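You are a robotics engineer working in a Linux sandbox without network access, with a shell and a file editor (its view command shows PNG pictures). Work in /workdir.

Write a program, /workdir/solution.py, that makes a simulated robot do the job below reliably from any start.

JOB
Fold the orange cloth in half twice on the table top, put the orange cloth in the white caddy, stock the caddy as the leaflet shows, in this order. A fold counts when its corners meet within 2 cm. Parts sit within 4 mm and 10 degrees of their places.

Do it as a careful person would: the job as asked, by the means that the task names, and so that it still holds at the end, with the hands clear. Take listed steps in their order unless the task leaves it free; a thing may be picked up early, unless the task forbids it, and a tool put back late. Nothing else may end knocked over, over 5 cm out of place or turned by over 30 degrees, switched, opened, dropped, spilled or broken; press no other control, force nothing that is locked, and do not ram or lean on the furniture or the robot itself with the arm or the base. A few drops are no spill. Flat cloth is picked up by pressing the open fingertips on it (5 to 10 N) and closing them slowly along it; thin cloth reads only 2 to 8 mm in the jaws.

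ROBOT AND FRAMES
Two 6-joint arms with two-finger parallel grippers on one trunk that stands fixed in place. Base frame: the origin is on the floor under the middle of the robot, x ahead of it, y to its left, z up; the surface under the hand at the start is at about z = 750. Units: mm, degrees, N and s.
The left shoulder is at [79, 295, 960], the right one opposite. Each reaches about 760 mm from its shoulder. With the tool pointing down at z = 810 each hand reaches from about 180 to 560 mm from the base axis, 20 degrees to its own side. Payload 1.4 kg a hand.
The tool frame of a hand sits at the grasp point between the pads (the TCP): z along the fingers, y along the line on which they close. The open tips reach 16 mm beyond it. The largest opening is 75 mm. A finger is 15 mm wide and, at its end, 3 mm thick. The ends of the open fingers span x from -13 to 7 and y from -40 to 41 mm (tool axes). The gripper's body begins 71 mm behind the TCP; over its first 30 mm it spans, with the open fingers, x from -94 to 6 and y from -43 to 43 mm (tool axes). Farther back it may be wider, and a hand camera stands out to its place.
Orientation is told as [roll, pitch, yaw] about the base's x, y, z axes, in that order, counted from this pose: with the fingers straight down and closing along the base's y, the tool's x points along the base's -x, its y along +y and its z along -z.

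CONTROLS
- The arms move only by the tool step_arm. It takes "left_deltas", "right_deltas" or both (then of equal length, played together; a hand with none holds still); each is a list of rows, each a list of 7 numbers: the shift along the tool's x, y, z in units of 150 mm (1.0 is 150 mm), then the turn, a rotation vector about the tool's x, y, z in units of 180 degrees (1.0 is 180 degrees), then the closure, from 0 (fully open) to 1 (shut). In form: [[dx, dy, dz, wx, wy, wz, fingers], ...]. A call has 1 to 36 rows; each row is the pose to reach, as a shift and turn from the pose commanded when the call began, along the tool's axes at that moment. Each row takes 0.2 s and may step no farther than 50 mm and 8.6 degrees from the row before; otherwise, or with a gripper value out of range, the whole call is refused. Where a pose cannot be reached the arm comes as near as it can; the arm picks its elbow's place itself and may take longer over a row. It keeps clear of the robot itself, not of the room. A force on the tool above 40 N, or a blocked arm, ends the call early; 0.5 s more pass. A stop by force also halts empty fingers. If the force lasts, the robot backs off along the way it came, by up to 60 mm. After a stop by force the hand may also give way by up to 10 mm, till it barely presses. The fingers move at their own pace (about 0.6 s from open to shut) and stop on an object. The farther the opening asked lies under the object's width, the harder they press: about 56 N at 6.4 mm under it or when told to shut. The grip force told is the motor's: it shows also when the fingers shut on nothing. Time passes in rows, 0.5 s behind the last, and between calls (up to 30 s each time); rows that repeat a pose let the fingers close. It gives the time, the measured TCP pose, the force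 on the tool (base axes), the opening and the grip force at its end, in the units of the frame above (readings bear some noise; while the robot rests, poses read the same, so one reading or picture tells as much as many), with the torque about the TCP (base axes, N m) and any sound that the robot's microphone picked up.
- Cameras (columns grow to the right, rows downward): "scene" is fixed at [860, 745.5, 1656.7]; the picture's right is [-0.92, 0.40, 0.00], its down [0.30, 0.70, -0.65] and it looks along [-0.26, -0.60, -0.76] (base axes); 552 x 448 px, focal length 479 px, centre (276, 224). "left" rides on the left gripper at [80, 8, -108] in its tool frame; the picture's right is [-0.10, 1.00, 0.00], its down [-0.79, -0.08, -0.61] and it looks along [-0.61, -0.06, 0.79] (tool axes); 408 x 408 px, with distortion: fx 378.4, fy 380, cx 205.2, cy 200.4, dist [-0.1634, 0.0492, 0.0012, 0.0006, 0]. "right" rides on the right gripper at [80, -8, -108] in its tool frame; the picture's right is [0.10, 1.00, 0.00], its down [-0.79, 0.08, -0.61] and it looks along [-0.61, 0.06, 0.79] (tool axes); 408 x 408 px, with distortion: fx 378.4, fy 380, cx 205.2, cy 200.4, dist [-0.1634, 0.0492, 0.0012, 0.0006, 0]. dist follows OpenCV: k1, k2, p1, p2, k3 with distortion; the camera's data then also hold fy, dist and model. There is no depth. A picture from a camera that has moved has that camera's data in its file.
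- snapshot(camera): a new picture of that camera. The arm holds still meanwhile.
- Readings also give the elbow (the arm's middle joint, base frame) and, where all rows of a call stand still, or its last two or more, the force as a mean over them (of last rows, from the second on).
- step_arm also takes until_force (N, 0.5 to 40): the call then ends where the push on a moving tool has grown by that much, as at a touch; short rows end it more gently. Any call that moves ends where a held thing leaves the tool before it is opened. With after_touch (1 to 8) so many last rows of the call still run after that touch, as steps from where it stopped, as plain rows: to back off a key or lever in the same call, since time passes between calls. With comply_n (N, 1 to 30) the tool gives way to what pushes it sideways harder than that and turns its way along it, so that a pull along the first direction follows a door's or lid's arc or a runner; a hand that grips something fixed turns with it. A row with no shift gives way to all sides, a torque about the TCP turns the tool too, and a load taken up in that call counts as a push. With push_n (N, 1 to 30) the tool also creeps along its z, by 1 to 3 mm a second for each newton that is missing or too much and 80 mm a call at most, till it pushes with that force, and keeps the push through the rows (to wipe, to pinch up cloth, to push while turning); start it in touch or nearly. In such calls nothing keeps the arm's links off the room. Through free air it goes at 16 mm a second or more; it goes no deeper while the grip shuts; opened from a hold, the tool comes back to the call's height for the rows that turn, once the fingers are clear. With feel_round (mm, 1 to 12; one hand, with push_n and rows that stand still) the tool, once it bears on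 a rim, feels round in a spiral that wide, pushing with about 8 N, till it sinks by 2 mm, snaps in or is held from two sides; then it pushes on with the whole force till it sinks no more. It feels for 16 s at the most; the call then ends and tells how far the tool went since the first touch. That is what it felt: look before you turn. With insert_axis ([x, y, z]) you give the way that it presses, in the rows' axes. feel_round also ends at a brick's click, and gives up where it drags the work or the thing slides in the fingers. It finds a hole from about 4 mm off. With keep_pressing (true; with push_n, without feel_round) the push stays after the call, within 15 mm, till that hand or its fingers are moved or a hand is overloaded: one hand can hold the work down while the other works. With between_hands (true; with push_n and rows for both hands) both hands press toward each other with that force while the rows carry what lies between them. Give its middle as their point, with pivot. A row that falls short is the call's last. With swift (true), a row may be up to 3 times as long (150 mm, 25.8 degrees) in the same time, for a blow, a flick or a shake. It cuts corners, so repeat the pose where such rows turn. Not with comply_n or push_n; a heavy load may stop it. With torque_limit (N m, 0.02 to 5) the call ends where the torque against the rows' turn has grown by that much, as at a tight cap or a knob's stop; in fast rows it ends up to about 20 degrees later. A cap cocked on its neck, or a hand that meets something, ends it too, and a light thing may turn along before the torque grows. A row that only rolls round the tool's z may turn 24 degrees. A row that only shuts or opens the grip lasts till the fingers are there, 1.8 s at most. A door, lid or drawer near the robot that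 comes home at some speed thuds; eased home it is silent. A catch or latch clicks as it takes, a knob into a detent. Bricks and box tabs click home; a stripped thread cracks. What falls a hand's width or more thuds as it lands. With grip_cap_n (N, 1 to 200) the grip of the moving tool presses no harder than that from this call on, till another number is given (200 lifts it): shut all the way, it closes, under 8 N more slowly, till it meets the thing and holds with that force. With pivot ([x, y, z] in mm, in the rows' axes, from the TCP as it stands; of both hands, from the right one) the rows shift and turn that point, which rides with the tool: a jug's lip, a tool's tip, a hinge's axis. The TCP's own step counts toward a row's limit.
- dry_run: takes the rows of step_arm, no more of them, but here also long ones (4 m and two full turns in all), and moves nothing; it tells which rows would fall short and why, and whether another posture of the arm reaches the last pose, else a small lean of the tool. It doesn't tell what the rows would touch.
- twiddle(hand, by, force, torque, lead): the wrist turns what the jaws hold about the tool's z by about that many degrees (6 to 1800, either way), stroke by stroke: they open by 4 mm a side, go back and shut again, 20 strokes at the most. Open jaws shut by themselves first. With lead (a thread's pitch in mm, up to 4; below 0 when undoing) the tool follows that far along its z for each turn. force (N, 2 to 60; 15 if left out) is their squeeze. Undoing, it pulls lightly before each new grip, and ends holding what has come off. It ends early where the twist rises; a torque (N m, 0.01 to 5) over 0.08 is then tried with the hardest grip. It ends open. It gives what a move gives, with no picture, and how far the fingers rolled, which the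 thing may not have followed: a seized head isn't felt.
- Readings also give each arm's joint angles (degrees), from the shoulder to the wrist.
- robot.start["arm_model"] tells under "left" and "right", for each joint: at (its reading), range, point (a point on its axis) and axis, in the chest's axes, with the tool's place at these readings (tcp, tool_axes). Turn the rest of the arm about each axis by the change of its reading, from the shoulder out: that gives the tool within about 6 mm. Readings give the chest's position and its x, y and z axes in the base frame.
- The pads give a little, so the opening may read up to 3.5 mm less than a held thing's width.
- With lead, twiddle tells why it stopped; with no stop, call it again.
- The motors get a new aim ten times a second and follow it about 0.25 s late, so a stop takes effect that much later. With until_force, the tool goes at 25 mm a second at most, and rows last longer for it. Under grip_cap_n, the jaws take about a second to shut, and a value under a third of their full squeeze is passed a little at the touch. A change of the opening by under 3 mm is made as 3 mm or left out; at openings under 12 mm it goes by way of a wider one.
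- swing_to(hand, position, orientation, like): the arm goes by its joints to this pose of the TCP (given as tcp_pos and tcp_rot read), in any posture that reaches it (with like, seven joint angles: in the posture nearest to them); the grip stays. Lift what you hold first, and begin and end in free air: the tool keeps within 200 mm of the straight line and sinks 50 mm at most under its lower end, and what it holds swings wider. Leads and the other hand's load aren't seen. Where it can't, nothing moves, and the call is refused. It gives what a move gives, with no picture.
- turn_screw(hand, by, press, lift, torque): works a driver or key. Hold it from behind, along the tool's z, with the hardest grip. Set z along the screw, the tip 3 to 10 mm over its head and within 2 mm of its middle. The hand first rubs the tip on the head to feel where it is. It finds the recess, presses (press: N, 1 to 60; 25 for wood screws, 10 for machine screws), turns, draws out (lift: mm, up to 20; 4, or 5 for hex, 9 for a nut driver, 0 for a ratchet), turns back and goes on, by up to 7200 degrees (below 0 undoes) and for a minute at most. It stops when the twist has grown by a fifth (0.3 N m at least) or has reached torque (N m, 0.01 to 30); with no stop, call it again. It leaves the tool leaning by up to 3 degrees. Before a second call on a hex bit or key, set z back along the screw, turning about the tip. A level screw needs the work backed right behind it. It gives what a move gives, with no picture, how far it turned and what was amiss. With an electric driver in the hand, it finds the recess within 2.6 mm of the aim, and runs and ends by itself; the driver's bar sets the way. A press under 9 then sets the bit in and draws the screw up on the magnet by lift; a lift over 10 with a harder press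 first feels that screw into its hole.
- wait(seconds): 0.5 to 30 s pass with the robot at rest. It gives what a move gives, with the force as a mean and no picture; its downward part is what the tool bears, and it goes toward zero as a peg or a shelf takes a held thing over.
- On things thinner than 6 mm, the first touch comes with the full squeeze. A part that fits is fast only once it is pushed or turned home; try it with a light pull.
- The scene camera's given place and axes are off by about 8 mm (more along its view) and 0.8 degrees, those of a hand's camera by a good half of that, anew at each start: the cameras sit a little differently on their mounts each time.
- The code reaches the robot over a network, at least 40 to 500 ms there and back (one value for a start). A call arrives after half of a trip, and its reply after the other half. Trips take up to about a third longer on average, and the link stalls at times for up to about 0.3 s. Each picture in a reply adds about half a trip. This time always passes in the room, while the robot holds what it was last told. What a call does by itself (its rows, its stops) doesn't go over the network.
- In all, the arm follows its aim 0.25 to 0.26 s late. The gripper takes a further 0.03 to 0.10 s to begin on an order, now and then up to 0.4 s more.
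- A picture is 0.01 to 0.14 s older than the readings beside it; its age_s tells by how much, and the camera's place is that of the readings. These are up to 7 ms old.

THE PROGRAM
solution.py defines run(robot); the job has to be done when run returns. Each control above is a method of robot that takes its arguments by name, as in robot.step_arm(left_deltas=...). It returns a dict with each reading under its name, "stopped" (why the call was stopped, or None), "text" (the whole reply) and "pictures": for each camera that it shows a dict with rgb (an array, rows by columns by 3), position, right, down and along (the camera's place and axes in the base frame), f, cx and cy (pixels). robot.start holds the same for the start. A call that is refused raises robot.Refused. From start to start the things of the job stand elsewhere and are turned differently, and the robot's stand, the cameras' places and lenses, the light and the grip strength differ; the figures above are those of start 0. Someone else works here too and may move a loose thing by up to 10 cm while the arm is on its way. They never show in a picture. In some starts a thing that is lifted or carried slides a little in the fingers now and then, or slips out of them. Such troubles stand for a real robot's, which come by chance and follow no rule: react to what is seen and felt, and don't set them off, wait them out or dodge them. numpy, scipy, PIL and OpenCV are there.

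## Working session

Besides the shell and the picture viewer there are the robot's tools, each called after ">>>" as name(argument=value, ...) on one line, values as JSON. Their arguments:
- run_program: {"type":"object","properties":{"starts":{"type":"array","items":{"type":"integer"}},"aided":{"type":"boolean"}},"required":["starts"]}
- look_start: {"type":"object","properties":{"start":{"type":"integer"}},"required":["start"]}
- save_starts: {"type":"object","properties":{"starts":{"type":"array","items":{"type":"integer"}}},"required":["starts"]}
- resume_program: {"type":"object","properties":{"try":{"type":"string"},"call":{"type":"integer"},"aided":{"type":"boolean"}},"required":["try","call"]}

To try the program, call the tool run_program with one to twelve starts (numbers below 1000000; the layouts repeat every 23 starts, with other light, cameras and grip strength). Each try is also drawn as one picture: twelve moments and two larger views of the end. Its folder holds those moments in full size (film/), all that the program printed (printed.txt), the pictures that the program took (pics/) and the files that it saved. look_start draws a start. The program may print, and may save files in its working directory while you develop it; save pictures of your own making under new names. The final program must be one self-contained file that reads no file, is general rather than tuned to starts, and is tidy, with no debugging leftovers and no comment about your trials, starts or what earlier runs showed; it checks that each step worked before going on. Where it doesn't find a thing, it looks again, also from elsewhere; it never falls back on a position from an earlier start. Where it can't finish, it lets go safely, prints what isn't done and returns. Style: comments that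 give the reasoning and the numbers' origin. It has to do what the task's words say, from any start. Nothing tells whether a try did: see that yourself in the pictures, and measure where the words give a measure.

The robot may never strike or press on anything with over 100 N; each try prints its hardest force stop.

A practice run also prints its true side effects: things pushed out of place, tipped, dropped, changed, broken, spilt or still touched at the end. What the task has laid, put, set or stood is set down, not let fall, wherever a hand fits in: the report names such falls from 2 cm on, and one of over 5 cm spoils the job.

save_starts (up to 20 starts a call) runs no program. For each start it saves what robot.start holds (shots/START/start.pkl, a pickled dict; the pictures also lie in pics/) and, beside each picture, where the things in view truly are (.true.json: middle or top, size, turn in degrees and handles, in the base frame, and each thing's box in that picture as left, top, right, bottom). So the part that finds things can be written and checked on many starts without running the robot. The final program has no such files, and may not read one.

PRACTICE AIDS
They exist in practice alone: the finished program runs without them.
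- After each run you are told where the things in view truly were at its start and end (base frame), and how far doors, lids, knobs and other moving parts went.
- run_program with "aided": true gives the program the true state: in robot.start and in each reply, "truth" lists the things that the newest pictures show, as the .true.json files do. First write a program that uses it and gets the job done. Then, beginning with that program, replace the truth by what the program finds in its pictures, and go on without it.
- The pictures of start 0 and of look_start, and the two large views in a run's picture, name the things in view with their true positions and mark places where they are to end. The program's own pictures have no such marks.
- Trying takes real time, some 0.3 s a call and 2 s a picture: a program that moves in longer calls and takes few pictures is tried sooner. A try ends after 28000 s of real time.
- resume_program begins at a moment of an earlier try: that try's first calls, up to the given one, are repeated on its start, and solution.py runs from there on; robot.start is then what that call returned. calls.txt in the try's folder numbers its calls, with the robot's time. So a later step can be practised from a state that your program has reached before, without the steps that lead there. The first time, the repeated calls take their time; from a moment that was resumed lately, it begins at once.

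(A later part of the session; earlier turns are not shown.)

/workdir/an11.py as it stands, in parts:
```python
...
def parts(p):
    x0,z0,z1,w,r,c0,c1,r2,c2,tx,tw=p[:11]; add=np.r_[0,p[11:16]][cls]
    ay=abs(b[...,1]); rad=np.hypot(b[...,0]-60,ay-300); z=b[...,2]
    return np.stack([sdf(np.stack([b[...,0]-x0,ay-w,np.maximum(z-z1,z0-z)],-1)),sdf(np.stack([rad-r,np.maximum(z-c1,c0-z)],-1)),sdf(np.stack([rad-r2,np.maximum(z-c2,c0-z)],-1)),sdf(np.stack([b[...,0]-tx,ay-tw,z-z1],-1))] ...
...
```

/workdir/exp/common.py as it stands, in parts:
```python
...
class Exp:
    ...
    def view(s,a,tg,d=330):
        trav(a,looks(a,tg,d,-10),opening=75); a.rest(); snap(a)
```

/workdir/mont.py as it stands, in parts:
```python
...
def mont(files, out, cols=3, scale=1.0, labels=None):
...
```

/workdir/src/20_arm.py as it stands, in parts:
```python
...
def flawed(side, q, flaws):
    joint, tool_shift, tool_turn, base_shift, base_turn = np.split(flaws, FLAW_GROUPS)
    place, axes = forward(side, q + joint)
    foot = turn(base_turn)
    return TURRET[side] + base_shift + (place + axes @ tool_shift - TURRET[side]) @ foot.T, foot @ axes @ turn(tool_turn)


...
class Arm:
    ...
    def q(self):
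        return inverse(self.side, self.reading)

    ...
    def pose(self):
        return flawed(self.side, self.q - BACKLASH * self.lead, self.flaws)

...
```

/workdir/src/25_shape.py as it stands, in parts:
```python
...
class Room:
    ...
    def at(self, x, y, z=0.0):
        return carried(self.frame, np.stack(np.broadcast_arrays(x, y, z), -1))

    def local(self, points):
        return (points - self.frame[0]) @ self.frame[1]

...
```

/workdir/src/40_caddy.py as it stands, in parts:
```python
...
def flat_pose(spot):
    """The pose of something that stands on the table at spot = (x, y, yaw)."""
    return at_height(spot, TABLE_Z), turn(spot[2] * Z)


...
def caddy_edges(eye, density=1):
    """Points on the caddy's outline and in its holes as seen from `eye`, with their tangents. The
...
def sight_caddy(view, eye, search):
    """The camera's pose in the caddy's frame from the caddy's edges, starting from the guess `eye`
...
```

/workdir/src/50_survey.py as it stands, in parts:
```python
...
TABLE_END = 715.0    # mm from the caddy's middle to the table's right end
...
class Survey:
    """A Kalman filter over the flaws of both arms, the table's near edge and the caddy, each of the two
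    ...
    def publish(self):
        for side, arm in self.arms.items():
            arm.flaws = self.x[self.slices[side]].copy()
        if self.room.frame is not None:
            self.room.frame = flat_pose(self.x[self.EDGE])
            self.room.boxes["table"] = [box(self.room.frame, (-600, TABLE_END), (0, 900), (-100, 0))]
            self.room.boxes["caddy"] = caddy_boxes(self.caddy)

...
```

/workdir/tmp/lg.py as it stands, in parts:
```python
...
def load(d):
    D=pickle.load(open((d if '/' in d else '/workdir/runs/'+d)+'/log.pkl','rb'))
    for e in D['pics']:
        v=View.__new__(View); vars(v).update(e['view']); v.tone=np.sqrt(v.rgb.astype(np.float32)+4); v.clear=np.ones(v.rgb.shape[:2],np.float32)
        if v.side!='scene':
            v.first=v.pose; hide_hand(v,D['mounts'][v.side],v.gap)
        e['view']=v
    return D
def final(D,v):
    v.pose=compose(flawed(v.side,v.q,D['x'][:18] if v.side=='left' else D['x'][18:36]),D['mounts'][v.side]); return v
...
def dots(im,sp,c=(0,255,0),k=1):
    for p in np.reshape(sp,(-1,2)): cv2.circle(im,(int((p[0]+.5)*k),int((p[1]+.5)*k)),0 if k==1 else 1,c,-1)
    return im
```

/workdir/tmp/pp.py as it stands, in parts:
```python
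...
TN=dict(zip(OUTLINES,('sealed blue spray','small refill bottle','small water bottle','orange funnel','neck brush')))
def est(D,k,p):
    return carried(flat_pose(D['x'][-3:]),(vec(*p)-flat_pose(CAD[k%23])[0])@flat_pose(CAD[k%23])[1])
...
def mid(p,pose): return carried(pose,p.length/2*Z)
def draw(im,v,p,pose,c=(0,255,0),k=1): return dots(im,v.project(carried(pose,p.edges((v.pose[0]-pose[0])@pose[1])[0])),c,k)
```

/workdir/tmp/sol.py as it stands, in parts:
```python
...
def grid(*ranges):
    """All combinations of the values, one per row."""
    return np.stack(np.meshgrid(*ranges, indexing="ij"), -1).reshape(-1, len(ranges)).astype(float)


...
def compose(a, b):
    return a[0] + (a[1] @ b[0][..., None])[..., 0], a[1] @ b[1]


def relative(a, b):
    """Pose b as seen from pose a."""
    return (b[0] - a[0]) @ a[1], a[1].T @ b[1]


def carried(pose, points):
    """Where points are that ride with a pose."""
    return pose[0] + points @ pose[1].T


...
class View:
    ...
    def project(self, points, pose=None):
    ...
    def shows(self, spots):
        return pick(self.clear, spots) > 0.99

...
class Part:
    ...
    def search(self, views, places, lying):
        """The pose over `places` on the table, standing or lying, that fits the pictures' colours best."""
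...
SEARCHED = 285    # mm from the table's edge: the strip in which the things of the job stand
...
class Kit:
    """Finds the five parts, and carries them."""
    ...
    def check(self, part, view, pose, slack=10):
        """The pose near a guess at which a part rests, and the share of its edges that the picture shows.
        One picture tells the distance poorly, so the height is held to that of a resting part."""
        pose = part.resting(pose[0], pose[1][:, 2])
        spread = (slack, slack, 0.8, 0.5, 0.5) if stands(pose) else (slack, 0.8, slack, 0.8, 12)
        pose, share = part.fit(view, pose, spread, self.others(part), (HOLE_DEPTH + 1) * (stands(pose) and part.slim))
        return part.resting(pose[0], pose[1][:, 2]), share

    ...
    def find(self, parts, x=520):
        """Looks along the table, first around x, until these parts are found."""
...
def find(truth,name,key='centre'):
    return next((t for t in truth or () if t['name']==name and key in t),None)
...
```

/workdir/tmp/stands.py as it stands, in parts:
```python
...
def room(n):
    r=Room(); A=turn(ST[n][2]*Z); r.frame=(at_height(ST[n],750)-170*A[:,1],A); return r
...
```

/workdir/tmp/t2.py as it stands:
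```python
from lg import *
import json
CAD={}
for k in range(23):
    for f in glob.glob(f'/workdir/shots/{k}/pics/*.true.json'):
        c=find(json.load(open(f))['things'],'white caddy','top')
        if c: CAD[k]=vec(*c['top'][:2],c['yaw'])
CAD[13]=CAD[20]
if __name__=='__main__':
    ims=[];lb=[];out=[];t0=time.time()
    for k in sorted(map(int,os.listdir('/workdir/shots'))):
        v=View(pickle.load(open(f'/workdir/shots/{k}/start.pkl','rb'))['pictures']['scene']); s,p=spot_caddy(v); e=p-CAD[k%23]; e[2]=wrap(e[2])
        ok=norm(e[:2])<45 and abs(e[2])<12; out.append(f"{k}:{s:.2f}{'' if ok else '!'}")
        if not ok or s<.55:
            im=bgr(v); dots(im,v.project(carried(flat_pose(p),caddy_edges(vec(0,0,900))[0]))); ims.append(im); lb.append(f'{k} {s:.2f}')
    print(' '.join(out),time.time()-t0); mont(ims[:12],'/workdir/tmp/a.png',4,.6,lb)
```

```bash
cd /workdir; cat src/80_stock.py exp/dbg.py exp/s1.py exp/tail.py
```

```text
# ------------------------------------------------------------------ stocking the caddy

CADDY_MIDDLE = vec(0, (TRAY_BACK + BLOCK_BACK) / 2, 0)
# The caddy's way (x, y, turn) in the room's frame. It is turned near the edge, where its corners,
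# 177 from its middle, clear the things behind the strip.
TURNING = vec((90, 140, 0), (150, 108, -35), (190, 108, -60))


class Stocking:
    """The holes are beyond the reach of an upright hand. So the caddy is drawn to the place where the
    cloth lay, with its holes toward the parts, and is put back afterwards."""

    def __init__(self, kit):
        self.kit, self.survey, self.room = kit, kit.survey, kit.room
        self.home = self.spot()

    def spot(self):
        """The caddy's middle and turn in the room's frame."""
        place, axes = relative(self.room.frame, self.survey.caddy)
        return np.r_[(place + axes @ CADDY_MIDDLE)[:2], heading(axes[:, 0])]

    def pose(self, spots):
        axes = self.room.frame[1] @ about(Z, spots[..., 2])
        return self.room.at(spots[..., 0], spots[..., 1]) - axes @ CADDY_MIDDLE, axes

    def seat(self, part, caddy=None):
        """Where a part's foot belongs."""
        return carried(caddy or self.survey.caddy, vec(HOLE_X[self.kit.parts.index(part)], HOLE_Y, BLOCK_TOP - HOLE_DEPTH))

    def follow(self):
        for part in self.kit.seated:
            self.kit.note(part, (self.seat(part), np.eye(3)))

    def locate(self, arm):
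        """Looks for the caddy around where it is thought to be."""
        views = []
        for attempt in range(4):
            views.append(self.survey.look(arm, self.survey.caddy_corners(), 320 + 50 * attempt, earlier=views))
            view = views[-1].without(self.kit.balls())
            if self.survey.see_caddy(view, 30):
                return self.follow()
            score, spot = spot_caddy(view)    # someone may have moved it
            if score > 0.58 or attempt == 1:
                self.survey.guess(self.survey.CADDY, spot if score > 0.58 else self.survey.x[self.survey.CADDY],
                                  np.diag(vec(20, 20, 6) ** 2))
                self.follow()
                if self.survey.see_caddy(views[-1].without(self.kit.balls()), 48):
                    return self.follow()
        raise Trouble("the caddy was lost from sight")

    def wall_grip(self, spots):
        """The arm and the grip on one of the tray's walls, in the caddy's frame, that suit the whole way."""
        side = CADDY_HALF - WALL / 2
        walls = np.array([*[(s * side, y, 90) for s in (-1, 1) for y in range(-75, 60, 20)],
                          *[(x, TRAY_BACK + WALL / 2, 0) for x in range(-100, 101, 25)]])
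        grips = grid(range(len(walls)), (0, 180), range(-35, 46, 5))
        walls = walls[grips[:, 0].astype(int)]
        # The fingertips end 4 mm above the tray's floor.
        local = placed(np.c_[walls[:, :2], np.full(len(walls), TRAY_FLOOR + 7)], tool(walls[:, 2] + grips[:, 1], grips[:, 2]))
        riders = [part.name for part in self.kit.seated]
        best = (np.inf, None, None)
        for arm in self.kit.arms:
            rooms = np.min([joint_room(arm.joints(compose(self.pose(spot), local))) for spot in spots], 0)
            tried = np.argsort(-rooms.min(1))[:150]
            costs = (np.maximum(20 - rooms[tried], 0) ** 2).sum(1) / 100 + 1000 * (rooms[tried].min(1) < 2)
            but = ("caddy", self.room.other(arm).side)
            for i, spot in enumerate(spots):
                poses = compose(self.pose(spot), chosen(local, tried))
                costs += self.room.strain(arm, poses, 26, (*but, *riders, "cloth") if i else but) / (len(spots) if i else 1)
            if costs.min() < best[0]:
                best = costs.min(), arm, chosen(local, tried[costs.argmin()])
        if best[0] > 500:
            raise Trouble("no hand can draw the caddy")
        return best[1:]

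    def draw(self, marks):
        """Slides the caddy through these spots by a wall of its tray."""
        for _ in range(3):
            way = np.vstack([self.spot(), marks])
            way[0, 2] = way[1, 2] + wrap(way[0, 2] - way[1, 2])
            spots = np.vstack([np.linspace(a, b, int(max(norm(b - a) / 25, 2)), endpoint=False)
                               for a, b in zip(way[:-1], way[1:])] + [way[-1]])
            arm, local = self.wall_grip(spots)
            self.room.park(self.room.other(arm))
            self.room.travel(arm, shifted(compose(self.survey.caddy, local), 55 * Z), opening=FULL_GAP)
            if not self.survey.see_caddy(self.survey.picture(arm).without(self.kit.balls()), 18):
                self.locate(arm)
                self.room.travel(arm, shifted(compose(self.survey.caddy, local), 55 * Z))
            grasp = compose(self.survey.caddy, local)
            arm.move(shifted(grasp, 22 * Z), speed=100, opening=26)
            arm.move(grasp, speed=50)
            grip({arm: [0] * 2}, grip_cap_n=200)
            held = 0.8 < arm.gap < 9 and apart(arm.pose, grasp)[0] < 7
            if held:
                held = not arm.move(*[compose(self.pose(spot), local) for spot in spots[1:]], speed=70, free=False)
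                arm.relax()
            place, axes = compose(arm.pose, relative(local, (np.zeros(3), np.eye(3))))
            moved = compose((place, axes), relative(self.survey.caddy, (np.zeros(3), np.eye(3))))
            self.survey.guess(self.survey.CADDY, np.r_[place[:2], heading(axes[:, 0])], np.diag(vec(12, 12, 5) ** 2))
            self.follow()
            if "cloth" in self.room.things:
                self.room.things["cloth"][:, :2] = carried(moved, self.room.things["cloth"][:, :3])[:, :2]
            grip({arm: [24] * 2})
            arm.move(shifted(arm.pose, 20 * Z), shifted(arm.pose, 60 * Z), speed=100)
            self.locate(arm)
            off = self.spot() - marks[-1]
            if norm(off[:2]) < 22 and abs(wrap(off[2])) < 10:
                return
            # Go on with the mark after the one that it has got to.
            marks = marks[min(norm(way - self.spot()).argmin(), len(marks) - 1):]
        raise Trouble("the caddy could not be drawn to its place")

    def bring(self):
        # The parts' board reaches up to 140 mm to the left of the brush.
        lefts = self.room.local(self.kit.balls()[:, :3])[:, 0] - self.kit.balls()[:, 3]
        limit = min(lefts.min() - 18, self.room.local(self.kit.parts[-1].pose[0])[0] - 140)
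        self.draw(np.vstack([TURNING, (np.clip(limit - CADDY_HALF, 200, 300), 140, -90)]))

    def put_back(self):
        self.draw(np.vstack([TURNING[::-1], self.home]))

    def sight_seat(self, part, view, pose):
        """A part's seat as this very picture shows it, which is free of the arm's errors; or None. The
        part is at `pose`."""
        caddy, eye, seat = self.survey.caddy, view.pose[0], self.seat(part)
        points, tangents = caddy_edges((eye - caddy[0]) @ caddy[1], 3)
        points, tangents = carried(caddy, points), tangents @ caddy[1].T
        useful = (norm(points - seat - HOLE_DEPTH * Z) < 60) & ~part.covers(points, eye, pose)
        for other in self.kit.others(part):
            useful &= ~other.covers(points, eye)
        spots, steps = view.across(points, tangents)
        useful &= view.shows(spots)
        points, steps = points[useful], steps[useful]
        if len(points) < 15:
            return None
        white, shifts = view.tone.min(2), grid(range(-12, 13), range(-12, 13), [0])
        (du, dv), tried = slopes(white, 2.0), view.project(points + shifts[:, None])
        score = np.clip(pick(du, tried) * steps[:, 0] + pick(dv, tried) * steps[:, 1], -0.1, 0.4).sum(1)
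        shift, image = shifts[score.argmax()], cv2.GaussianBlur(white, (0, 0), 0.9)
        for reach in (4, 2.5):
            found, weight = view.edges(image, view.project(points + shift), steps, reach, lambda d: d / 0.5)
            shift, miss, _ = robust_fit(lambda x: ((view.project(points + x) - found) * steps).sum(1) * weight,
                                        shift, reach / 3, (np.zeros(3), vec(10, 10, 0.05)))
        good = (weight > 0.4) & (abs(miss) < 1.2)
        return seat + shift if good.sum() > max(12, 0.35 * len(points)) else None

    def insert(self):
        """Sets the held part into its hole."""
        kit, arm, part = self.kit, self.kit.arm, self.kit.part
        for _ in range(2):
            pose = kit.setting(self.seat(part))
            self.room.travel(arm, shifted(pose, (HOLE_DEPTH + 35) * Z), speed=170)
            view = self.survey.picture(arm)
            kit.in_hand(view)
            foot = self.sight_seat(part, view, kit.held)
            if foot is not None:
                break
            self.locate(arm)
        else:
            raise Trouble(f"the hole for the {part.name} is not seen")
        arm.move(shifted(kit.setting(foot, pose), (HOLE_DEPTH + 10) * Z), speed=50)
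        drift = np.zeros(3)    # where the soft arm has set the foot, from where it was aimed
        for attempt in range(8):
            if attempt:    # it stands on the rim, which tells how deep it is in the grip
                kit.holding(relative(arm.pose, (at_height(kit.held[0], foot[2] + HOLE_DEPTH - 1), kit.held[1])))
            view = self.survey.picture(arm)
            kit.in_hand(view, felt=attempt > 0)
            seen = self.sight_seat(part, view, kit.held)
            foot = foot if seen is None else seen
            pose = kit.setting(foot - drift, pose)
            if attempt:
                arm.move(shifted(arm.pose, 10 * Z), shifted(pose, (HOLE_DEPTH + 13) * Z), speed=50)
            arm.move(shifted(pose, (HOLE_DEPTH + 4) * Z), shifted(pose, (HOLE_DEPTH - 15) * Z), speed=25, free=False)
            if (arm.pose[0] - pose[0])[2] < HOLE_DEPTH - 9:
                break
            drift += 0.5 * (at_height(kit.held[0] - foot, 0))
        else:
            arm.move(shifted(arm.pose, 30 * Z), speed=60)
            raise Trouble(f"the {part.name} does not enter its hole")
        # The hole leads now: go straight down from where it has put the hand, rocking if it jams.
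        down = at_height(arm.pose[0], pose[0][2] - 6), pose[1]
        arm.move(down, speed=35, free=False)
        for depth in (4, 10):
            if (arm.pose[0] - pose[0])[2] > 4:
                arm.move(*[shifted(down, 4 * toward(a) - depth * Z) for a in range(0, 400, 60)], shifted(down, -depth * Z),
                         speed=30, free=False)

    def sits(self, part, view):
        """Whether a picture shows a part down in its hole; None if it cannot tell."""
        seat = self.seat(part)
        foot = self.sight_seat(part, view, (seat, np.eye(3)))
        foot = seat if foot is None else foot
        pose, share = part.fit(view, (foot, np.eye(3)), (1.5, 1.5, 12, 2, 2), self.kit.others(part), HOLE_DEPTH + 1)
        return None if share < 0 else share > SEEN and norm(pose[0] - foot) < 9

    def stock(self, part):
        kit = self.kit
        if kit.part is None:
            if part.pose is None:
                kit.find([part], 420)
            if not part.upright and not part.slim:
                kit.stand_up(part)
            kit.take(part, [(self.seat(part), np.eye(3))], (GRIP_HEIGHTS[part.name],))
        self.insert()
        if not self.sits(part, kit.release()):
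            kit.note(part, None)
            raise Trouble(f"the {part.name} does not sit in its hole")
        kit.seated.append(part)
        self.follow()


# ---- development only
import pickle, os, time, traceback
np.set_printoptions(suppress=True,precision=1,linewidth=220)
LOG=[]; NOW={}; _F=open('log.txt','w')
START=int(os.getcwd().split('start')[-1]) if 'start' in os.getcwd() else int(os.environ.get('K',0))
def log(*a): print(f"{NOW.get('t',0):6.1f} c{NOW.get('n',0)}",*a,file=_F,flush=True)
def extra(r): return ' '.join(l for l in r['text'].split('\n') if not l.startswith(('left_','right_','chest','time_s','stopped','truth','left joints','right joints')))[:200]
class Spy:
    def __init__(s,r): s.r=r; s.start=r.start; s.Refused=r.Refused; NOW['robot']=s; NOW['truth']=r.start.get('truth')
    def __getattr__(s,n):
        def f(**k):
            o=getattr(s.r,n)(**k); NOW['t']=o.get('time_s',NOW.get('t',0)); NOW['n']=NOW.get('n',0)+1; NOW['reply']=o
            if n=='snapshot': NOW['truth']=o.get('truth')
            return o
        return f
def loc(p): 
    r=NOW['S'].room
    return p if r.frame is None else r.local(p)
_drive=drive
def drive(paths,free=True,**o):
    s=_drive(paths,free,**o)
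    for a,p in paths.items():
        log('  go',a.side[0],len(p),loc(fingertips(a)),'e',a.pose[0]-p[-1][0],turn_of(a.pose[1]@p[-1][1].T),'F',a.force,'gap',a.gap,s or '',extra(NOW['reply']) if s else '')
    return s
_grip=grip
def grip(o,**k):
    s=_grip(o,**k); log('  grip',[(a.side[0],round(r[-1],1),a.gap) for a,r in o.items()],k or '',s or ''); return s
_init=Survey.__init__
def init(s,*a): NOW['S']=s; _init(s,*a)
Survey.__init__=init
_picture=Survey.picture
def picture(s,arm):
    v=_picture(s,arm); LOG.append(dict(view=v,truth=NOW['truth'],t=NOW.get('t'),x=s.x.copy(),mounts=dict(s.mounts),frame=s.room.frame,tool=arm.pose,tag=traceback.extract_stack()[-3].name)); v.n=len(LOG)-1
    log('PIC',len(LOG)-1,arm.side,LOG[-1]['tag']); return v
Survey.picture=picture
def scene():
    v=View(NOW['robot'].snapshot(camera='scene')['pictures']['scene']); v.side='scene'
    LOG.append(dict(view=v,truth=NOW['truth'],t=NOW.get('t'),frame=NOW['S'].room.frame,tag='scene')); return len(LOG)-1
def traced(cls,name,show=lambda r:r):
    f=getattr(cls,name)
    def g(*a,**k):
        t=time.process_time(); r=f(*a,**k); log(name,show(r),f'{time.process_time()-t:.2f}s'); return r
    setattr(cls,name,g)
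traced(Survey,'see_caddy'); traced(Survey,'see_edge'); traced(Room,'route',lambda r:(len(r[0]),round(r[1],1))); traced(Survey,'vantage',lambda r:r is not None)
def find(truth,name,key='centre'):
    return next((t for t in truth or () if t['name']==name and key in t),None)
def save():
    out=[dict(e,view={k:x for k,x in vars(e['view']).items() if k not in('tone','clear')}) for e in LOG]
    S=NOW.get('S')
    pickle.dump(dict(pics=out,start=NOW['robot'].start.get('truth'),x=S and S.x,cov=S and S.cov,mounts=S and S.mounts,frame=S and S.room.frame),open('log.pkl','wb'))
TN=dict(zip(OUTLINES,('sealed blue spray','small refill bottle','small water bottle','orange funnel','neck brush')))
def P(part): return None if part.pose is None else (loc(part.pose[0]),part.pose[1][:,2].round(2))
def hook(cls,name,show):
    f=getattr(cls,name)
    def g(s,*a,**k):
        t=time.process_time(); r=f(s,*a,**k); log('##',name,*show(s,r,*a),f'{time.process_time()-t:.1f}s'); return r
    setattr(cls,name,g)
def tl(l): return round(np.degrees(np.arctan2(-l[1][2,0],-l[1][2,2])))
hook(Kit,'check',lambda s,r,p,v,pose,*a:(p.name,round(r[1],2),loc(r[0][0]),r[0][0]-pose[0]))
hook(Kit,'plan',lambda s,r,p,*a:(p.name,r and (r[0].side,tl(r[1]),r[1][0].round(),loc(r[2][0]))))
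hook(Kit,'in_hand',lambda s,r,v:(r,s.hold[0],round(heading(s.hold[1][::-2,2]),1),loc(s.held[0])))
hook(Stocking,'sight_seat',lambda s,r,p,*a:(None if r is None else (r-s.seat(p),loc(r)),))
hook(Stocking,'sits',lambda s,r,p,v:(p.name,r))
hook(Stocking,'wall_grip',lambda s,r,*a:(r[0].side,r[1][0],tl(r[1])))
hook(Stocking,'locate',lambda s,r,*a:(s.spot(),))
def shove(S):
    room=S.room; a=S.arms['left']; room.park(S.arms['right'])
    for y in (70,80,90):
        R=room.contrive({a:(room.at(260,y,2),tool(a.bearing(room.at(260,y)),15))},0)[a][1]
        room.travel(a,placed(room.at(260,y,40),R),opening=0); p=placed(room.at(260,y,2),R)
        a.move(p,a.leaning(p,FINGERTIPS,-5*Z),speed=50,free=False)
        a.move(a.leaning(placed(room.at(260,8,2),R),FINGERTIPS,-5*Z),speed=80,free=False); a.move(shifted(a.pose,60*Z))
def attempt(K,part,f):
    for k in range(3):
        try: return f(part)
        except Cramped as e: log('CRAMPED',e); K.make_room(part)
def run(robot):
    S=Survey(robot); S.begin(); K=Kit(S); St=Stocking(K); K.begin(); log('## parts',*[P(p) for p in K.parts]); print('found',round(NOW['t']),end=' ')
    for p in sorted(K.parts,key=lambda p:loc(p.pose[0])[0]):
        if not p.upright and not p.slim: attempt(K,p,K.stand_up); print('up',round(NOW['t']),end=' ')
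    shove(S); St.bring(); print('drawn',round(NOW['t']),end=' ')
    for p in K.parts: attempt(K,p,St.stock); print(p.name[:3],round(NOW['t']),end=' ')
    St.put_back(); print('back',round(NOW['t']),St.spot()-St.home)
    for a in K.arms: S.room.park(a)


_run=run
def run(robot):
    try: _run(Spy(robot))
    except Exception as e:
        log(traceback.format_exc()); print('CRASH',repr(e)[:200])
    finally: save()
```

```bash
cd /workdir; cat tmp/t21.py; cat tmp/lg.py tmp/pp.py; cat exp/fakes.py fake.py tmp/t15.py; ls runs | tail -30
```

```text
from pp import *
import re
ims=[];lb=[];out=[]
for d in sorted(glob.glob('/workdir/runs/025_*')):
    D=load(d); k=int(d.split('start')[1])
    class Rb: start=pickle.load(open(f'/workdir/shots/{k%23}/start.pkl','rb'))
    S=Survey(Rb); S.room.frame=D['frame']; K=Kit(S)
    V=[e for e in D['pics'] if e['tag']=='begin' and e['t']>D['pics'][6]['t']]; S.x=V[0]['x']; S.publish(); r=[]
    for p in K.parts:
        for n in range(2,len(V)+1):
            K.note(p,K.recognise(p,[e['view'] for e in V[:n]][-4:]))
            if p.pose is not None: break
        T=[find(e['truth'],TN[p.name]) for e in V]; T=[t for t in T if t]
        r.append(f"{p.name[:3]}@{n}:"+('None' if p.pose is None else f"{'U' if p.upright else 'L'}{norm(mid(p,p.pose)-est(dict(x=S.x),k,T[0]['centre'])):.0f}"))
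    St=Stocking(K); last=None; hs=[]
    for p in K.parts: K.note(p,None)
    for l in open(d+'/log.txt'):
        if ' PIC ' in l: last=int(l.split()[3])
        m=re.search('sighted_seat (spray|refill bottle|water bottle|funnel|brush)',l)
        if m:
            e=D['pics'][last]; v=e['view']; v.pose=v.first; S.x=e['x']; S.publish(); i=list(OUTLINES).index(m[1]); p=K.parts[i]; K.seated=K.parts[:i]; St.follow()
            T=find(e['truth'],TN[p.name]); pose=(St.seat(p),np.eye(3))
            if v.gap<50 and T: pose,sh=p.fit(v,(at_height(e['tool'][0],T['foot_top_z'][0]),np.eye(3)),(10,10,1,3,3))
            f=St.sight_seat(p,v,pose); hs.append(p.name[0]+('-' if f is None else '%.0f,%.0f'%tuple((f-St.seat(p))[:2]))+('' if v.gap<50 else 'S'+str(St.sits(p,v))[0]))
            if f is None or np.random.rand()<.1:
                im=bgr(v); c=shifted(S.caddy,0 if f is None else f-St.seat(p)); dots(im,v.project(carried(c,caddy_edges((v.pose[0]-c[0])@c[1],3)[0])),(0,0,255) if f is None else (0,255,0)); ims.append(im[:300]); lb.append(f'{k}:{last}')
    print(k,*r,'|',*hs)
mont(ims[:12],'/workdir/tmp/a.png',4,.85,lb)
import sys,pickle,glob,os,time; sys.path.insert(0,'/workdir/tmp'); sys.path.insert(0,'/workdir')
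from lib import *
from mont import mont
np.set_printoptions(suppress=True,precision=1,linewidth=220)
def load(d):
    D=pickle.load(open((d if '/' in d else '/workdir/runs/'+d)+'/log.pkl','rb'))
    for e in D['pics']:
        v=View.__new__(View); vars(v).update(e['view']); v.tone=np.sqrt(v.rgb.astype(np.float32)+4); v.clear=np.ones(v.rgb.shape[:2],np.float32)
        if v.side!='scene':
            v.first=v.pose; hide_hand(v,D['mounts'][v.side],v.gap)
        e['view']=v
    return D
def final(D,v):
    v.pose=compose(flawed(v.side,v.q,D['x'][:18] if v.side=='left' else D['x'][18:36]),D['mounts'][v.side]); return v
def bgr(v): return v.rgb[:,:,::-1].copy()
def find(truth,name,key='centre'): return next((t for t in truth or () if t['name']==name and key in t),None)
def dots(im,sp,c=(0,255,0),k=1):
    for p in np.reshape(sp,(-1,2)): cv2.circle(im,(int((p[0]+.5)*k),int((p[1]+.5)*k)),0 if k==1 else 1,c,-1)
    return im
from t2 import *
TN=dict(zip(OUTLINES,('sealed blue spray','small refill bottle','small water bottle','orange funnel','neck brush')))
def est(D,k,p):
    return carried(flat_pose(D['x'][-3:]),(vec(*p)-flat_pose(CAD[k%23])[0])@flat_pose(CAD[k%23])[1])
def runs(pat):
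    for d in sorted(glob.glob(f'/workdir/runs/{pat}')):
        D=load(d); k=int(d.split('start')[1])
        if D['frame'] is None: continue
        D['T']={}
        for e in D['pics']:
            if e['view'].side!='scene': final(D,e['view'])
            for n,m in TN.items():
                t=find(e['truth'],m)
                if t: D['T'][n]=t
        yield k,D
def mid(p,pose): return carried(pose,p.length/2*Z)
def draw(im,v,p,pose,c=(0,255,0),k=1): return dots(im,v.project(carried(pose,p.edges((v.pose[0]-pose[0])@pose[1])[0])),c,k)
import json,glob
def _truth():
    T=[]
    for f in glob.glob(f'/workdir/shots/{START}/pics/*.true.json'): T+=json.load(open(f))['things']
    return T
def _begin(s):
    for side,arm in s.arms.items(): arm.swing(PARKED[side])
    c=find(_truth(),'white caddy','top') or find(json.load(open('/workdir/shots/20/pics/000_scene.true.json'))['things'],'white caddy','top')
    s.guess(s.CADDY,np.r_[c['top'][:2],c['yaw']],np.eye(3)); s.room.frame=s.caddy
    s.guess(s.EDGE,np.r_[carried(s.caddy,-170*Y)[:2],c['yaw']],np.eye(3)); return []
Survey.begin=_begin
_TN=dict(zip(OUTLINES,('sealed blue spray','small refill bottle','small water bottle','orange funnel','neck brush')))
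def _rec(s,part,views):
    t=find(_truth(),_TN[part.name])
    if t is None: return s.room.at(*{'spray':(560,110),'refill bottle':(500,60),'water bottle':(500,130),'funnel':(500,210),'brush':(563,205)}[part.name],6),np.eye(3)
    c=vec(*t['centre'])
    if t['tilt']<30: return at_height(c,756),np.eye(3)
    d=s.room.frame[1][:,0]*np.sign(s.room.local(c)[0]-500); return at_height(c,750+part.radius)-d*part.length/2,along(d)
Kit.recognise=_rec
Kit.level_spots=lambda s:s.room.at(*grid((520,550,640,670),(60,100,140,180),(3,)).T)
Part.fit=lambda s,v,pose,*a:((pose[0]-(5*Z if len(a)>2 and a[0][0]==3 else 0),pose[1]),.6)
sight_caddy=lambda *a:None
_g=grip
def grip(o,**k):
    r=_g(o,**k)
    for a,rows in o.items():
        if rows[-1]==0:
            P=[p for p in NOW['K'].parts if p.pose is not None and clearance(np.r_[a.pose[0],0][None],p.balls())[0]<0]
            if P: a.gap=2*P[0].radius_at((a.pose[0]-P[0].pose[0])@P[0].pose[1][:,2]-4)-1.5
    return r
_ki=Kit.__init__
def _kinit(s,*a): NOW['K']=s; _ki(s,*a)
Kit.__init__=_kinit
# kinematic stand-in for the robot, to catch plain bugs before a run
import pickle,sys,json,os,time,numpy as np
os.makedirs('/workdir/tmp/fk',exist_ok=True); os.chdir('/workdir/tmp/fk')
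G={}; exec(compile(open('/workdir/tmp/sol.py').read(),'/workdir/tmp/sol.py','exec'),G)
class R:
    class Refused(Exception): pass
    def __init__(s,n):
        s.start=pickle.load(open(f'/workdir/shots/{n}/start.pkl','rb')); s.start['truth']=json.load(open(f'/workdir/shots/{n}/pics/000_scene.true.json'))['things']
        s.c={h:(np.array(s.start[h+'_tcp_pos']),G['from_rpy'](s.start[h+'_tcp_rot'])) for h in('left','right')}; s.t=0; s.gap={h:75. for h in s.c}
        s.m={h:G['stated_mount'](s,h) for h in s.c}
    def rep(s):
        r=dict(s.start); r['stopped']=None; r['text']=''; r['time_s']=round(s.t,1); r['pictures']=dict(r['pictures'])
        for h,(p,A) in s.c.items():
            r[h+'_tcp_pos']=p.tolist(); r[h+'_tcp_rot']=G['to_rpy'](A).tolist(); c=G['compose']((p,A),s.m[h]); r[h+'_finger_gap']=max(s.gap[h],3)
            r['pictures'][h]=dict(r['pictures'][h],position=c[0],right=c[1][:,0],down=c[1][:,1],along=c[1][:,2])
        return r
    def step_arm(s,**k):
        for h in s.c:
            if h+'_deltas' in k:
                d=np.array(k[h+'_deltas']); assert len(d)<=36; p,A=s.c[h]; s.c[h]=(p+A@d[-1,:3]*150,A@G['turn'](d[-1,3:6]*180)); s.gap[h]=75*(1-d[-1,6]); assert 0<=d[:,6].min()<=d[:,6].max()<=1
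        s.t+=len(d)*.2+.7; return s.rep()
    def swing_to(s,hand,position,orientation): s.c[hand]=(np.array(position),G['from_rpy'](orientation)); s.t+=2.5; return s.rep()
    def snapshot(s,camera): s.t+=.3; return s.rep()
    def wait(s,seconds): s.t+=seconds; return s.rep()
G["Survey"].see_caddy=lambda s,*a:True
G["Survey"].see_edge=lambda s,*a:True
G['true_mount']=lambda v,m:m
if os.path.exists('/workdir/exp/fakes.py'): exec(open('/workdir/exp/fakes.py').read(),G)
for n in sys.argv[1:]: r=R(int(n)); t=time.process_time(); G['START']=int(n); G['run'](r); print(n,'time',round(r.t),'cpu',round(time.process_time()-t,1))
from pp import *
for k,D in runs('02[23]_*'):
    V=[e['view'] for e in D['pics'] if e['tag']=='run' and e['view'].side=='right']; t0=time.time()
    class Rb: start=pickle.load(open(f'/workdir/shots/{k%23}/start.pkl','rb'))
    S=Survey(Rb); S.x=D['x']; S.room.frame=D['frame']; S.publish(); K=Kit(S); out=[]
    for a in K.arms: a.reading=PARKED[a.side]
    V=[e["view"] for e in D["pics"] if e["tag"] in ("run","look") and e["t"]>D["pics"][6]["t"]][:5]
    for p in K.parts: K.note(p,K.recognise(p,V[:2]) or K.recognise(p,V[:3]) or K.recognise(p,V[1:]))
    if any(p.pose is None for p in K.parts): print(k,[p.pose is None for p in K.parts],[(e["tag"],e["view"].side[0]) for e in D["pics"]]); continue
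    out=[str(None if p.pose is None else round(norm(mid(p,p.pose)-est(D,k,D['T'][p.name]['centre'])))) for p in K.parts]
    K.views=V; K.find=lambda p:S.room.boxes.pop('unknown'); K.begin(); St=Stocking(K); t1=time.time()
    def show(a,l): return f"{a.side[0]}{np.degrees(np.arctan2(-l[1][2,0],-l[1][2,2])):.0f}"
    for p in K.parts:
        if not p.upright:
            H=GRIP_HEIGHTS[p.name]-vec(5,17); pl=K.plan(p,K.free_spots(),H)
            if pl is None:
                def take(part,goals,h): a,l,g=K.plan(part,goals,h); out.append(f'swivel {show(a,l)} {heading(g[1][:,2]@D["frame"][1]):.0f}'); K.note(part,g); raise KeyError
                K.take=take
                try: K.lay_out(p,H)
                except KeyError: pl=K.plan(p,K.free_spots(),H)
                except Trouble: pass
            if pl: a,l,f=pl; out.append(f'up {p.name[:3]} {show(a,l)} {S.room.local(f[0]).round()[:2]}'); K.note(p,f)
            else: out.append(f'NO {p.name[:3]} {S.room.local(p.pose[0]).round()} {heading(p.pose[1][:,2]@D["frame"][1]):.0f}'); K.note(p,(S.room.at(650,60),np.eye(3)))
    def draw(marks):
        way=np.vstack([St.spot(),marks]); spots=np.vstack([np.linspace(a,b,int(max(norm(b-a)/25,2)),endpoint=False) for a,b in zip(way[:-1],way[1:])]+[way[-1]])
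        a,l=St.wall_grip(spots); out.append(f'draw {marks[-1][0]:.0f} {show(a,l)} {l[0][:2].round()}'); p=St.pose(marks[-1]); S.guess(S.CADDY,np.r_[p[0][:2],heading(p[1][:,0])],np.eye(3)); St.follow()
    St.draw=draw; St.bring()
    for p in K.parts:
        try: a,l,f=K.plan(p,[(St.seat(p),np.eye(3))],(GRIP_HEIGHTS[p.name],)); out.append(show(a,l))
        except TypeError as e: out.append('NO')
        K.seated.append(p); St.follow()
    St.put_back(); print(k,*out,f'{t1-t0:.1f} {time.time()-t1:.1f}')
021_start17
021_start21
021_start31
021_start54
021_start77
021_start8
022_start230
022_start254
022_start278
022_start302
022_start326
022_start350
022_start374
022_start398
022_start422
022_start446
022_start470
022_start494
025_start2300
025_start2304
025_start2305
025_start2306
025_start2307
025_start2309
025_start2311
025_start2313
025_start2314
025_start2316
025_start2319
025_start2321
```

```bash
cd /workdir; cat > tmp/t22.py <<'E'
from pp import *
ims=[];lb=[]
for k in (2304,2306):
    D=load(f'025_start{k}')
    print(k,[(i,e['tag'],e['view'].side[0],round(e['t'])) for i,e in enumerate(D['pics'][:22])])
    I=[i for i,e in enumerate(D['pics']) if e['tag']=='begin' and i>6]
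    for i in I[:6]: ims.append(bgr(D['pics'][i]['view'])); lb.append(f'{k}:{i}')
mont(ims[:12],'/workdir/tmp/a.png',4,.85,lb)
E
cd tmp; python t22.py
```

```text
2304 [(0, 'begin', 'l', 7), (1, 'calibrate', 'l', 10), (2, 'calibrate', 'l', 14), (3, 'begin', 'l', 17), (4, 'calibrate', 'l', 21), (5, 'calibrate', 'l', 24), (6, 'begin', 'l', 28), (7, 'calibrate', 'l', 32), (8, 'calibrate', 'l', 35), (9, 'search_views', 'l', 38), (10, 'begin', 'l', 41), (11, 'calibrate', 'l', 44), (12, 'calibrate', 'l', 48), (13, 'begin', 'l', 52), (14, 'calibrate', 'r', 61), (15, 'calibrate', 'r', 65), (16, 'calibrate', 'r', 68), (17, 'begin', 'r', 72), (18, 'begin', 'r', 78), (19, 'stand_up', 'l', 83), (20, 'stand_up', 'l', 104), (21, 'set_down', 'l', 114)]
2306 [(0, 'begin', 'l', 7), (1, 'calibrate', 'l', 10), (2, 'calibrate', 'l', 15), (3, 'begin', 'l', 18), (4, 'calibrate', 'r', 26), (5, 'calibrate', 'r', 28), (6, 'calibrate', 'r', 32), (7, 'begin', 'r', 36), (8, 'begin', 'r', 40), (9, 'begin', 'r', 43), (10, 'begin', 'r', 48), (11, 'begin', 'r', 52), (12, 'begin', 'r', 57), (13, 'begin', 'r', 61), (14, 'begin', 'l', 67), (15, 'begin', 'l', 72)]
```

View /workdir/tmp/a.png

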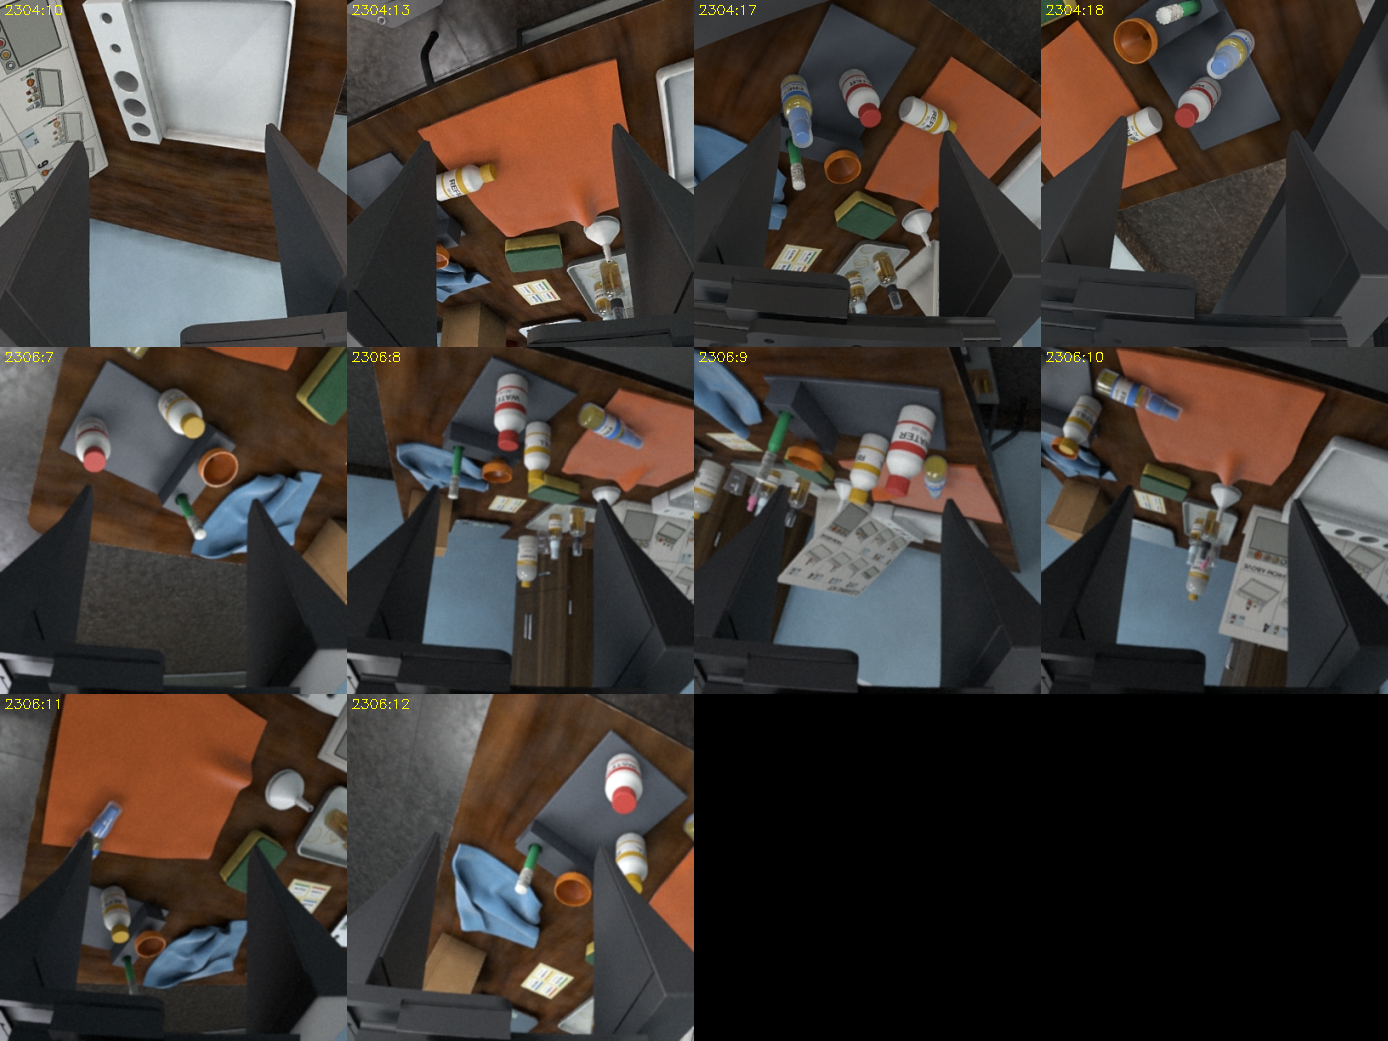

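```bash
cd /workdir; grep -n "see_caddy\|PIC" runs/025_start2304/log.txt | head -34
```

```text
4:   7.0 c5 PIC 0 left begin
8:  10.2 c7 PIC 1 left calibrate
12:  13.7 c9 PIC 2 left calibrate
13:  13.7 c9 see_caddy True 0.13s
14:  13.7 c9 see_caddy False 0.14s
15:  13.7 c9 see_caddy False 0.14s
19:  16.8 c11 PIC 3 left begin
23:  21.2 c13 PIC 4 left calibrate
27:  24.4 c15 PIC 5 left calibrate
28:  24.4 c15 see_caddy True 0.15s
29:  24.4 c15 see_caddy False 0.17s
30:  24.4 c15 see_caddy False 0.18s
34:  28.4 c17 PIC 6 left begin
38:  31.6 c19 PIC 7 left calibrate
42:  35.1 c21 PIC 8 left calibrate
43:  35.1 c21 see_caddy True 0.16s
44:  35.1 c21 see_caddy False 0.15s
45:  35.1 c21 see_caddy False 0.15s
49:  38.0 c23 PIC 9 left search_views
53:  40.6 c25 PIC 10 left begin
57:  44.4 c27 PIC 11 left calibrate
61:  47.5 c29 PIC 12 left calibrate
62:  47.5 c29 see_caddy True 0.16s
63:  47.5 c29 see_caddy True 0.16s
64:  47.5 c29 see_caddy True 0.15s
68:  51.5 c31 PIC 13 left begin
75:  60.9 c34 PIC 14 right calibrate
79:  64.7 c36 PIC 15 right calibrate
83:  68.0 c38 PIC 16 right calibrate
84:  68.0 c38 see_caddy True 0.14s
85:  68.0 c38 see_caddy True 0.14s
86:  68.0 c38 see_caddy True 0.14s
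90:  72.4 c40 PIC 17 right begin
94:  77.5 c42 PIC 18 right begin
```

```bash
cd /workdir; cat > tmp/t22.py <<'E'
from pp import *
ims=[];lb=[]
D=load('025_start2304')
for i in (0,1,2,3,4,5,7,8):
    e=D['pics'][i]; v=final(D,e['view']); im=bgr(v); c=flat_pose(D['pics'][18]['x'][-3:])
    v.pose=compose(flawed(v.side,v.q,D['pics'][18]['x'][:18]),D['mounts'][v.side])
    dots(im,v.project(carried(c,caddy_edges((v.pose[0]-c[0])@c[1],2)[0])))
    ims.append(im); lb.append(str(i))
    r=sight_caddy(v,relative(c,v.pose),20); print(i,r is not None, v.q.round())
print(D['pics'][3]['mounts']['left'][0],D['pics'][6]['mounts']['left'][0],D['mounts']['left'][0], D['pics'][0]['mounts']['left'][0])
print(D['x'][:18].round(1))
D=load('025_start2306'); k=2306
class Rb: start=pickle.load(open(f'/workdir/shots/{k%23}/start.pkl','rb'))
S=Survey(Rb); S.room.frame=D['frame']; K=Kit(S); S.x=D['pics'][8]['x']; S.publish(); p=K.parts[0]
V=[D['pics'][i]['view'] for i in (7,8,9,10)]
places = S.room.at(*grid(np.arange(-250, TABLE_END, 4), np.arange(-8, SEARCHED + 30, 4)).T)
places = places[np.any([view.shows(view.project(places + 40 * Z)) for view in V], 0)]
T=find(D['pics'][8]['truth'],TN['spray']); print(T, S.room.local(est(dict(x=S.x),k,T['centre'])))
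for ly in (0,1):
    g=p.search(V,places,ly); print(ly,S.room.local(mid(p,g)),[round(K.check(p,v,g,5)[1],2) for v in V])
for v in V:
    im=bgr(v); draw(im,v,p,g); draw(im,v,p,K.check(p,v,g,5)[0],(0,0,255)); ims.append(im); lb.append('')
mont(ims[:12],'/workdir/tmp/a.png',4,.85,lb)
E
cd tmp; python t22.py
```

```text
0 True [ -5.  25.  67.  66. 101.  22.]
1 True [-37.  35.  63.  59.  63. -48.]
2 True [-20.  23.  46.  77.  95. -93.]
3 True [-15.  21.  75.  51.  98. -68.]
4 True [-12.  34.  64.  57.  90.  21.]
5 True [-7. 56. 35. 65. 99. 79.]
7 True [-37.  37.  61.  60.  63. -48.]
8 True [-20.  23.  45.  76.  95. -93.]
[ 72.3   7.3 -94.1] [  79.7    8.  -109.8] [  78.8    7.8 -108.2] [  79.2    8.  -107.7]
[ 0.1  0.3  1.5  0.  -0.9  2.2 -8.1  0.1  6.5 -0.  -0.   1.1  1.1 -0.8 -4.6 -0.1 -0.9  0. ]
{'name': 'sealed blue spray', 'centre': [421.0, -174.0, 770.0], 'size': [31.0, 31.0, 116.0], 'yaw': -22.0, 'tilt': 89, 'foot_top_z': [750.0, 790.0]} [383.9  79.2  20. ]
0 [594. 312.  60.] [-1.0, np.float64(0.07), np.float64(0.02), np.float64(0.05)]
1 [540.1 322.2  17.5] [np.float64(0.07), np.float64(0.17), np.float64(0.12), np.float64(0.19)]
```

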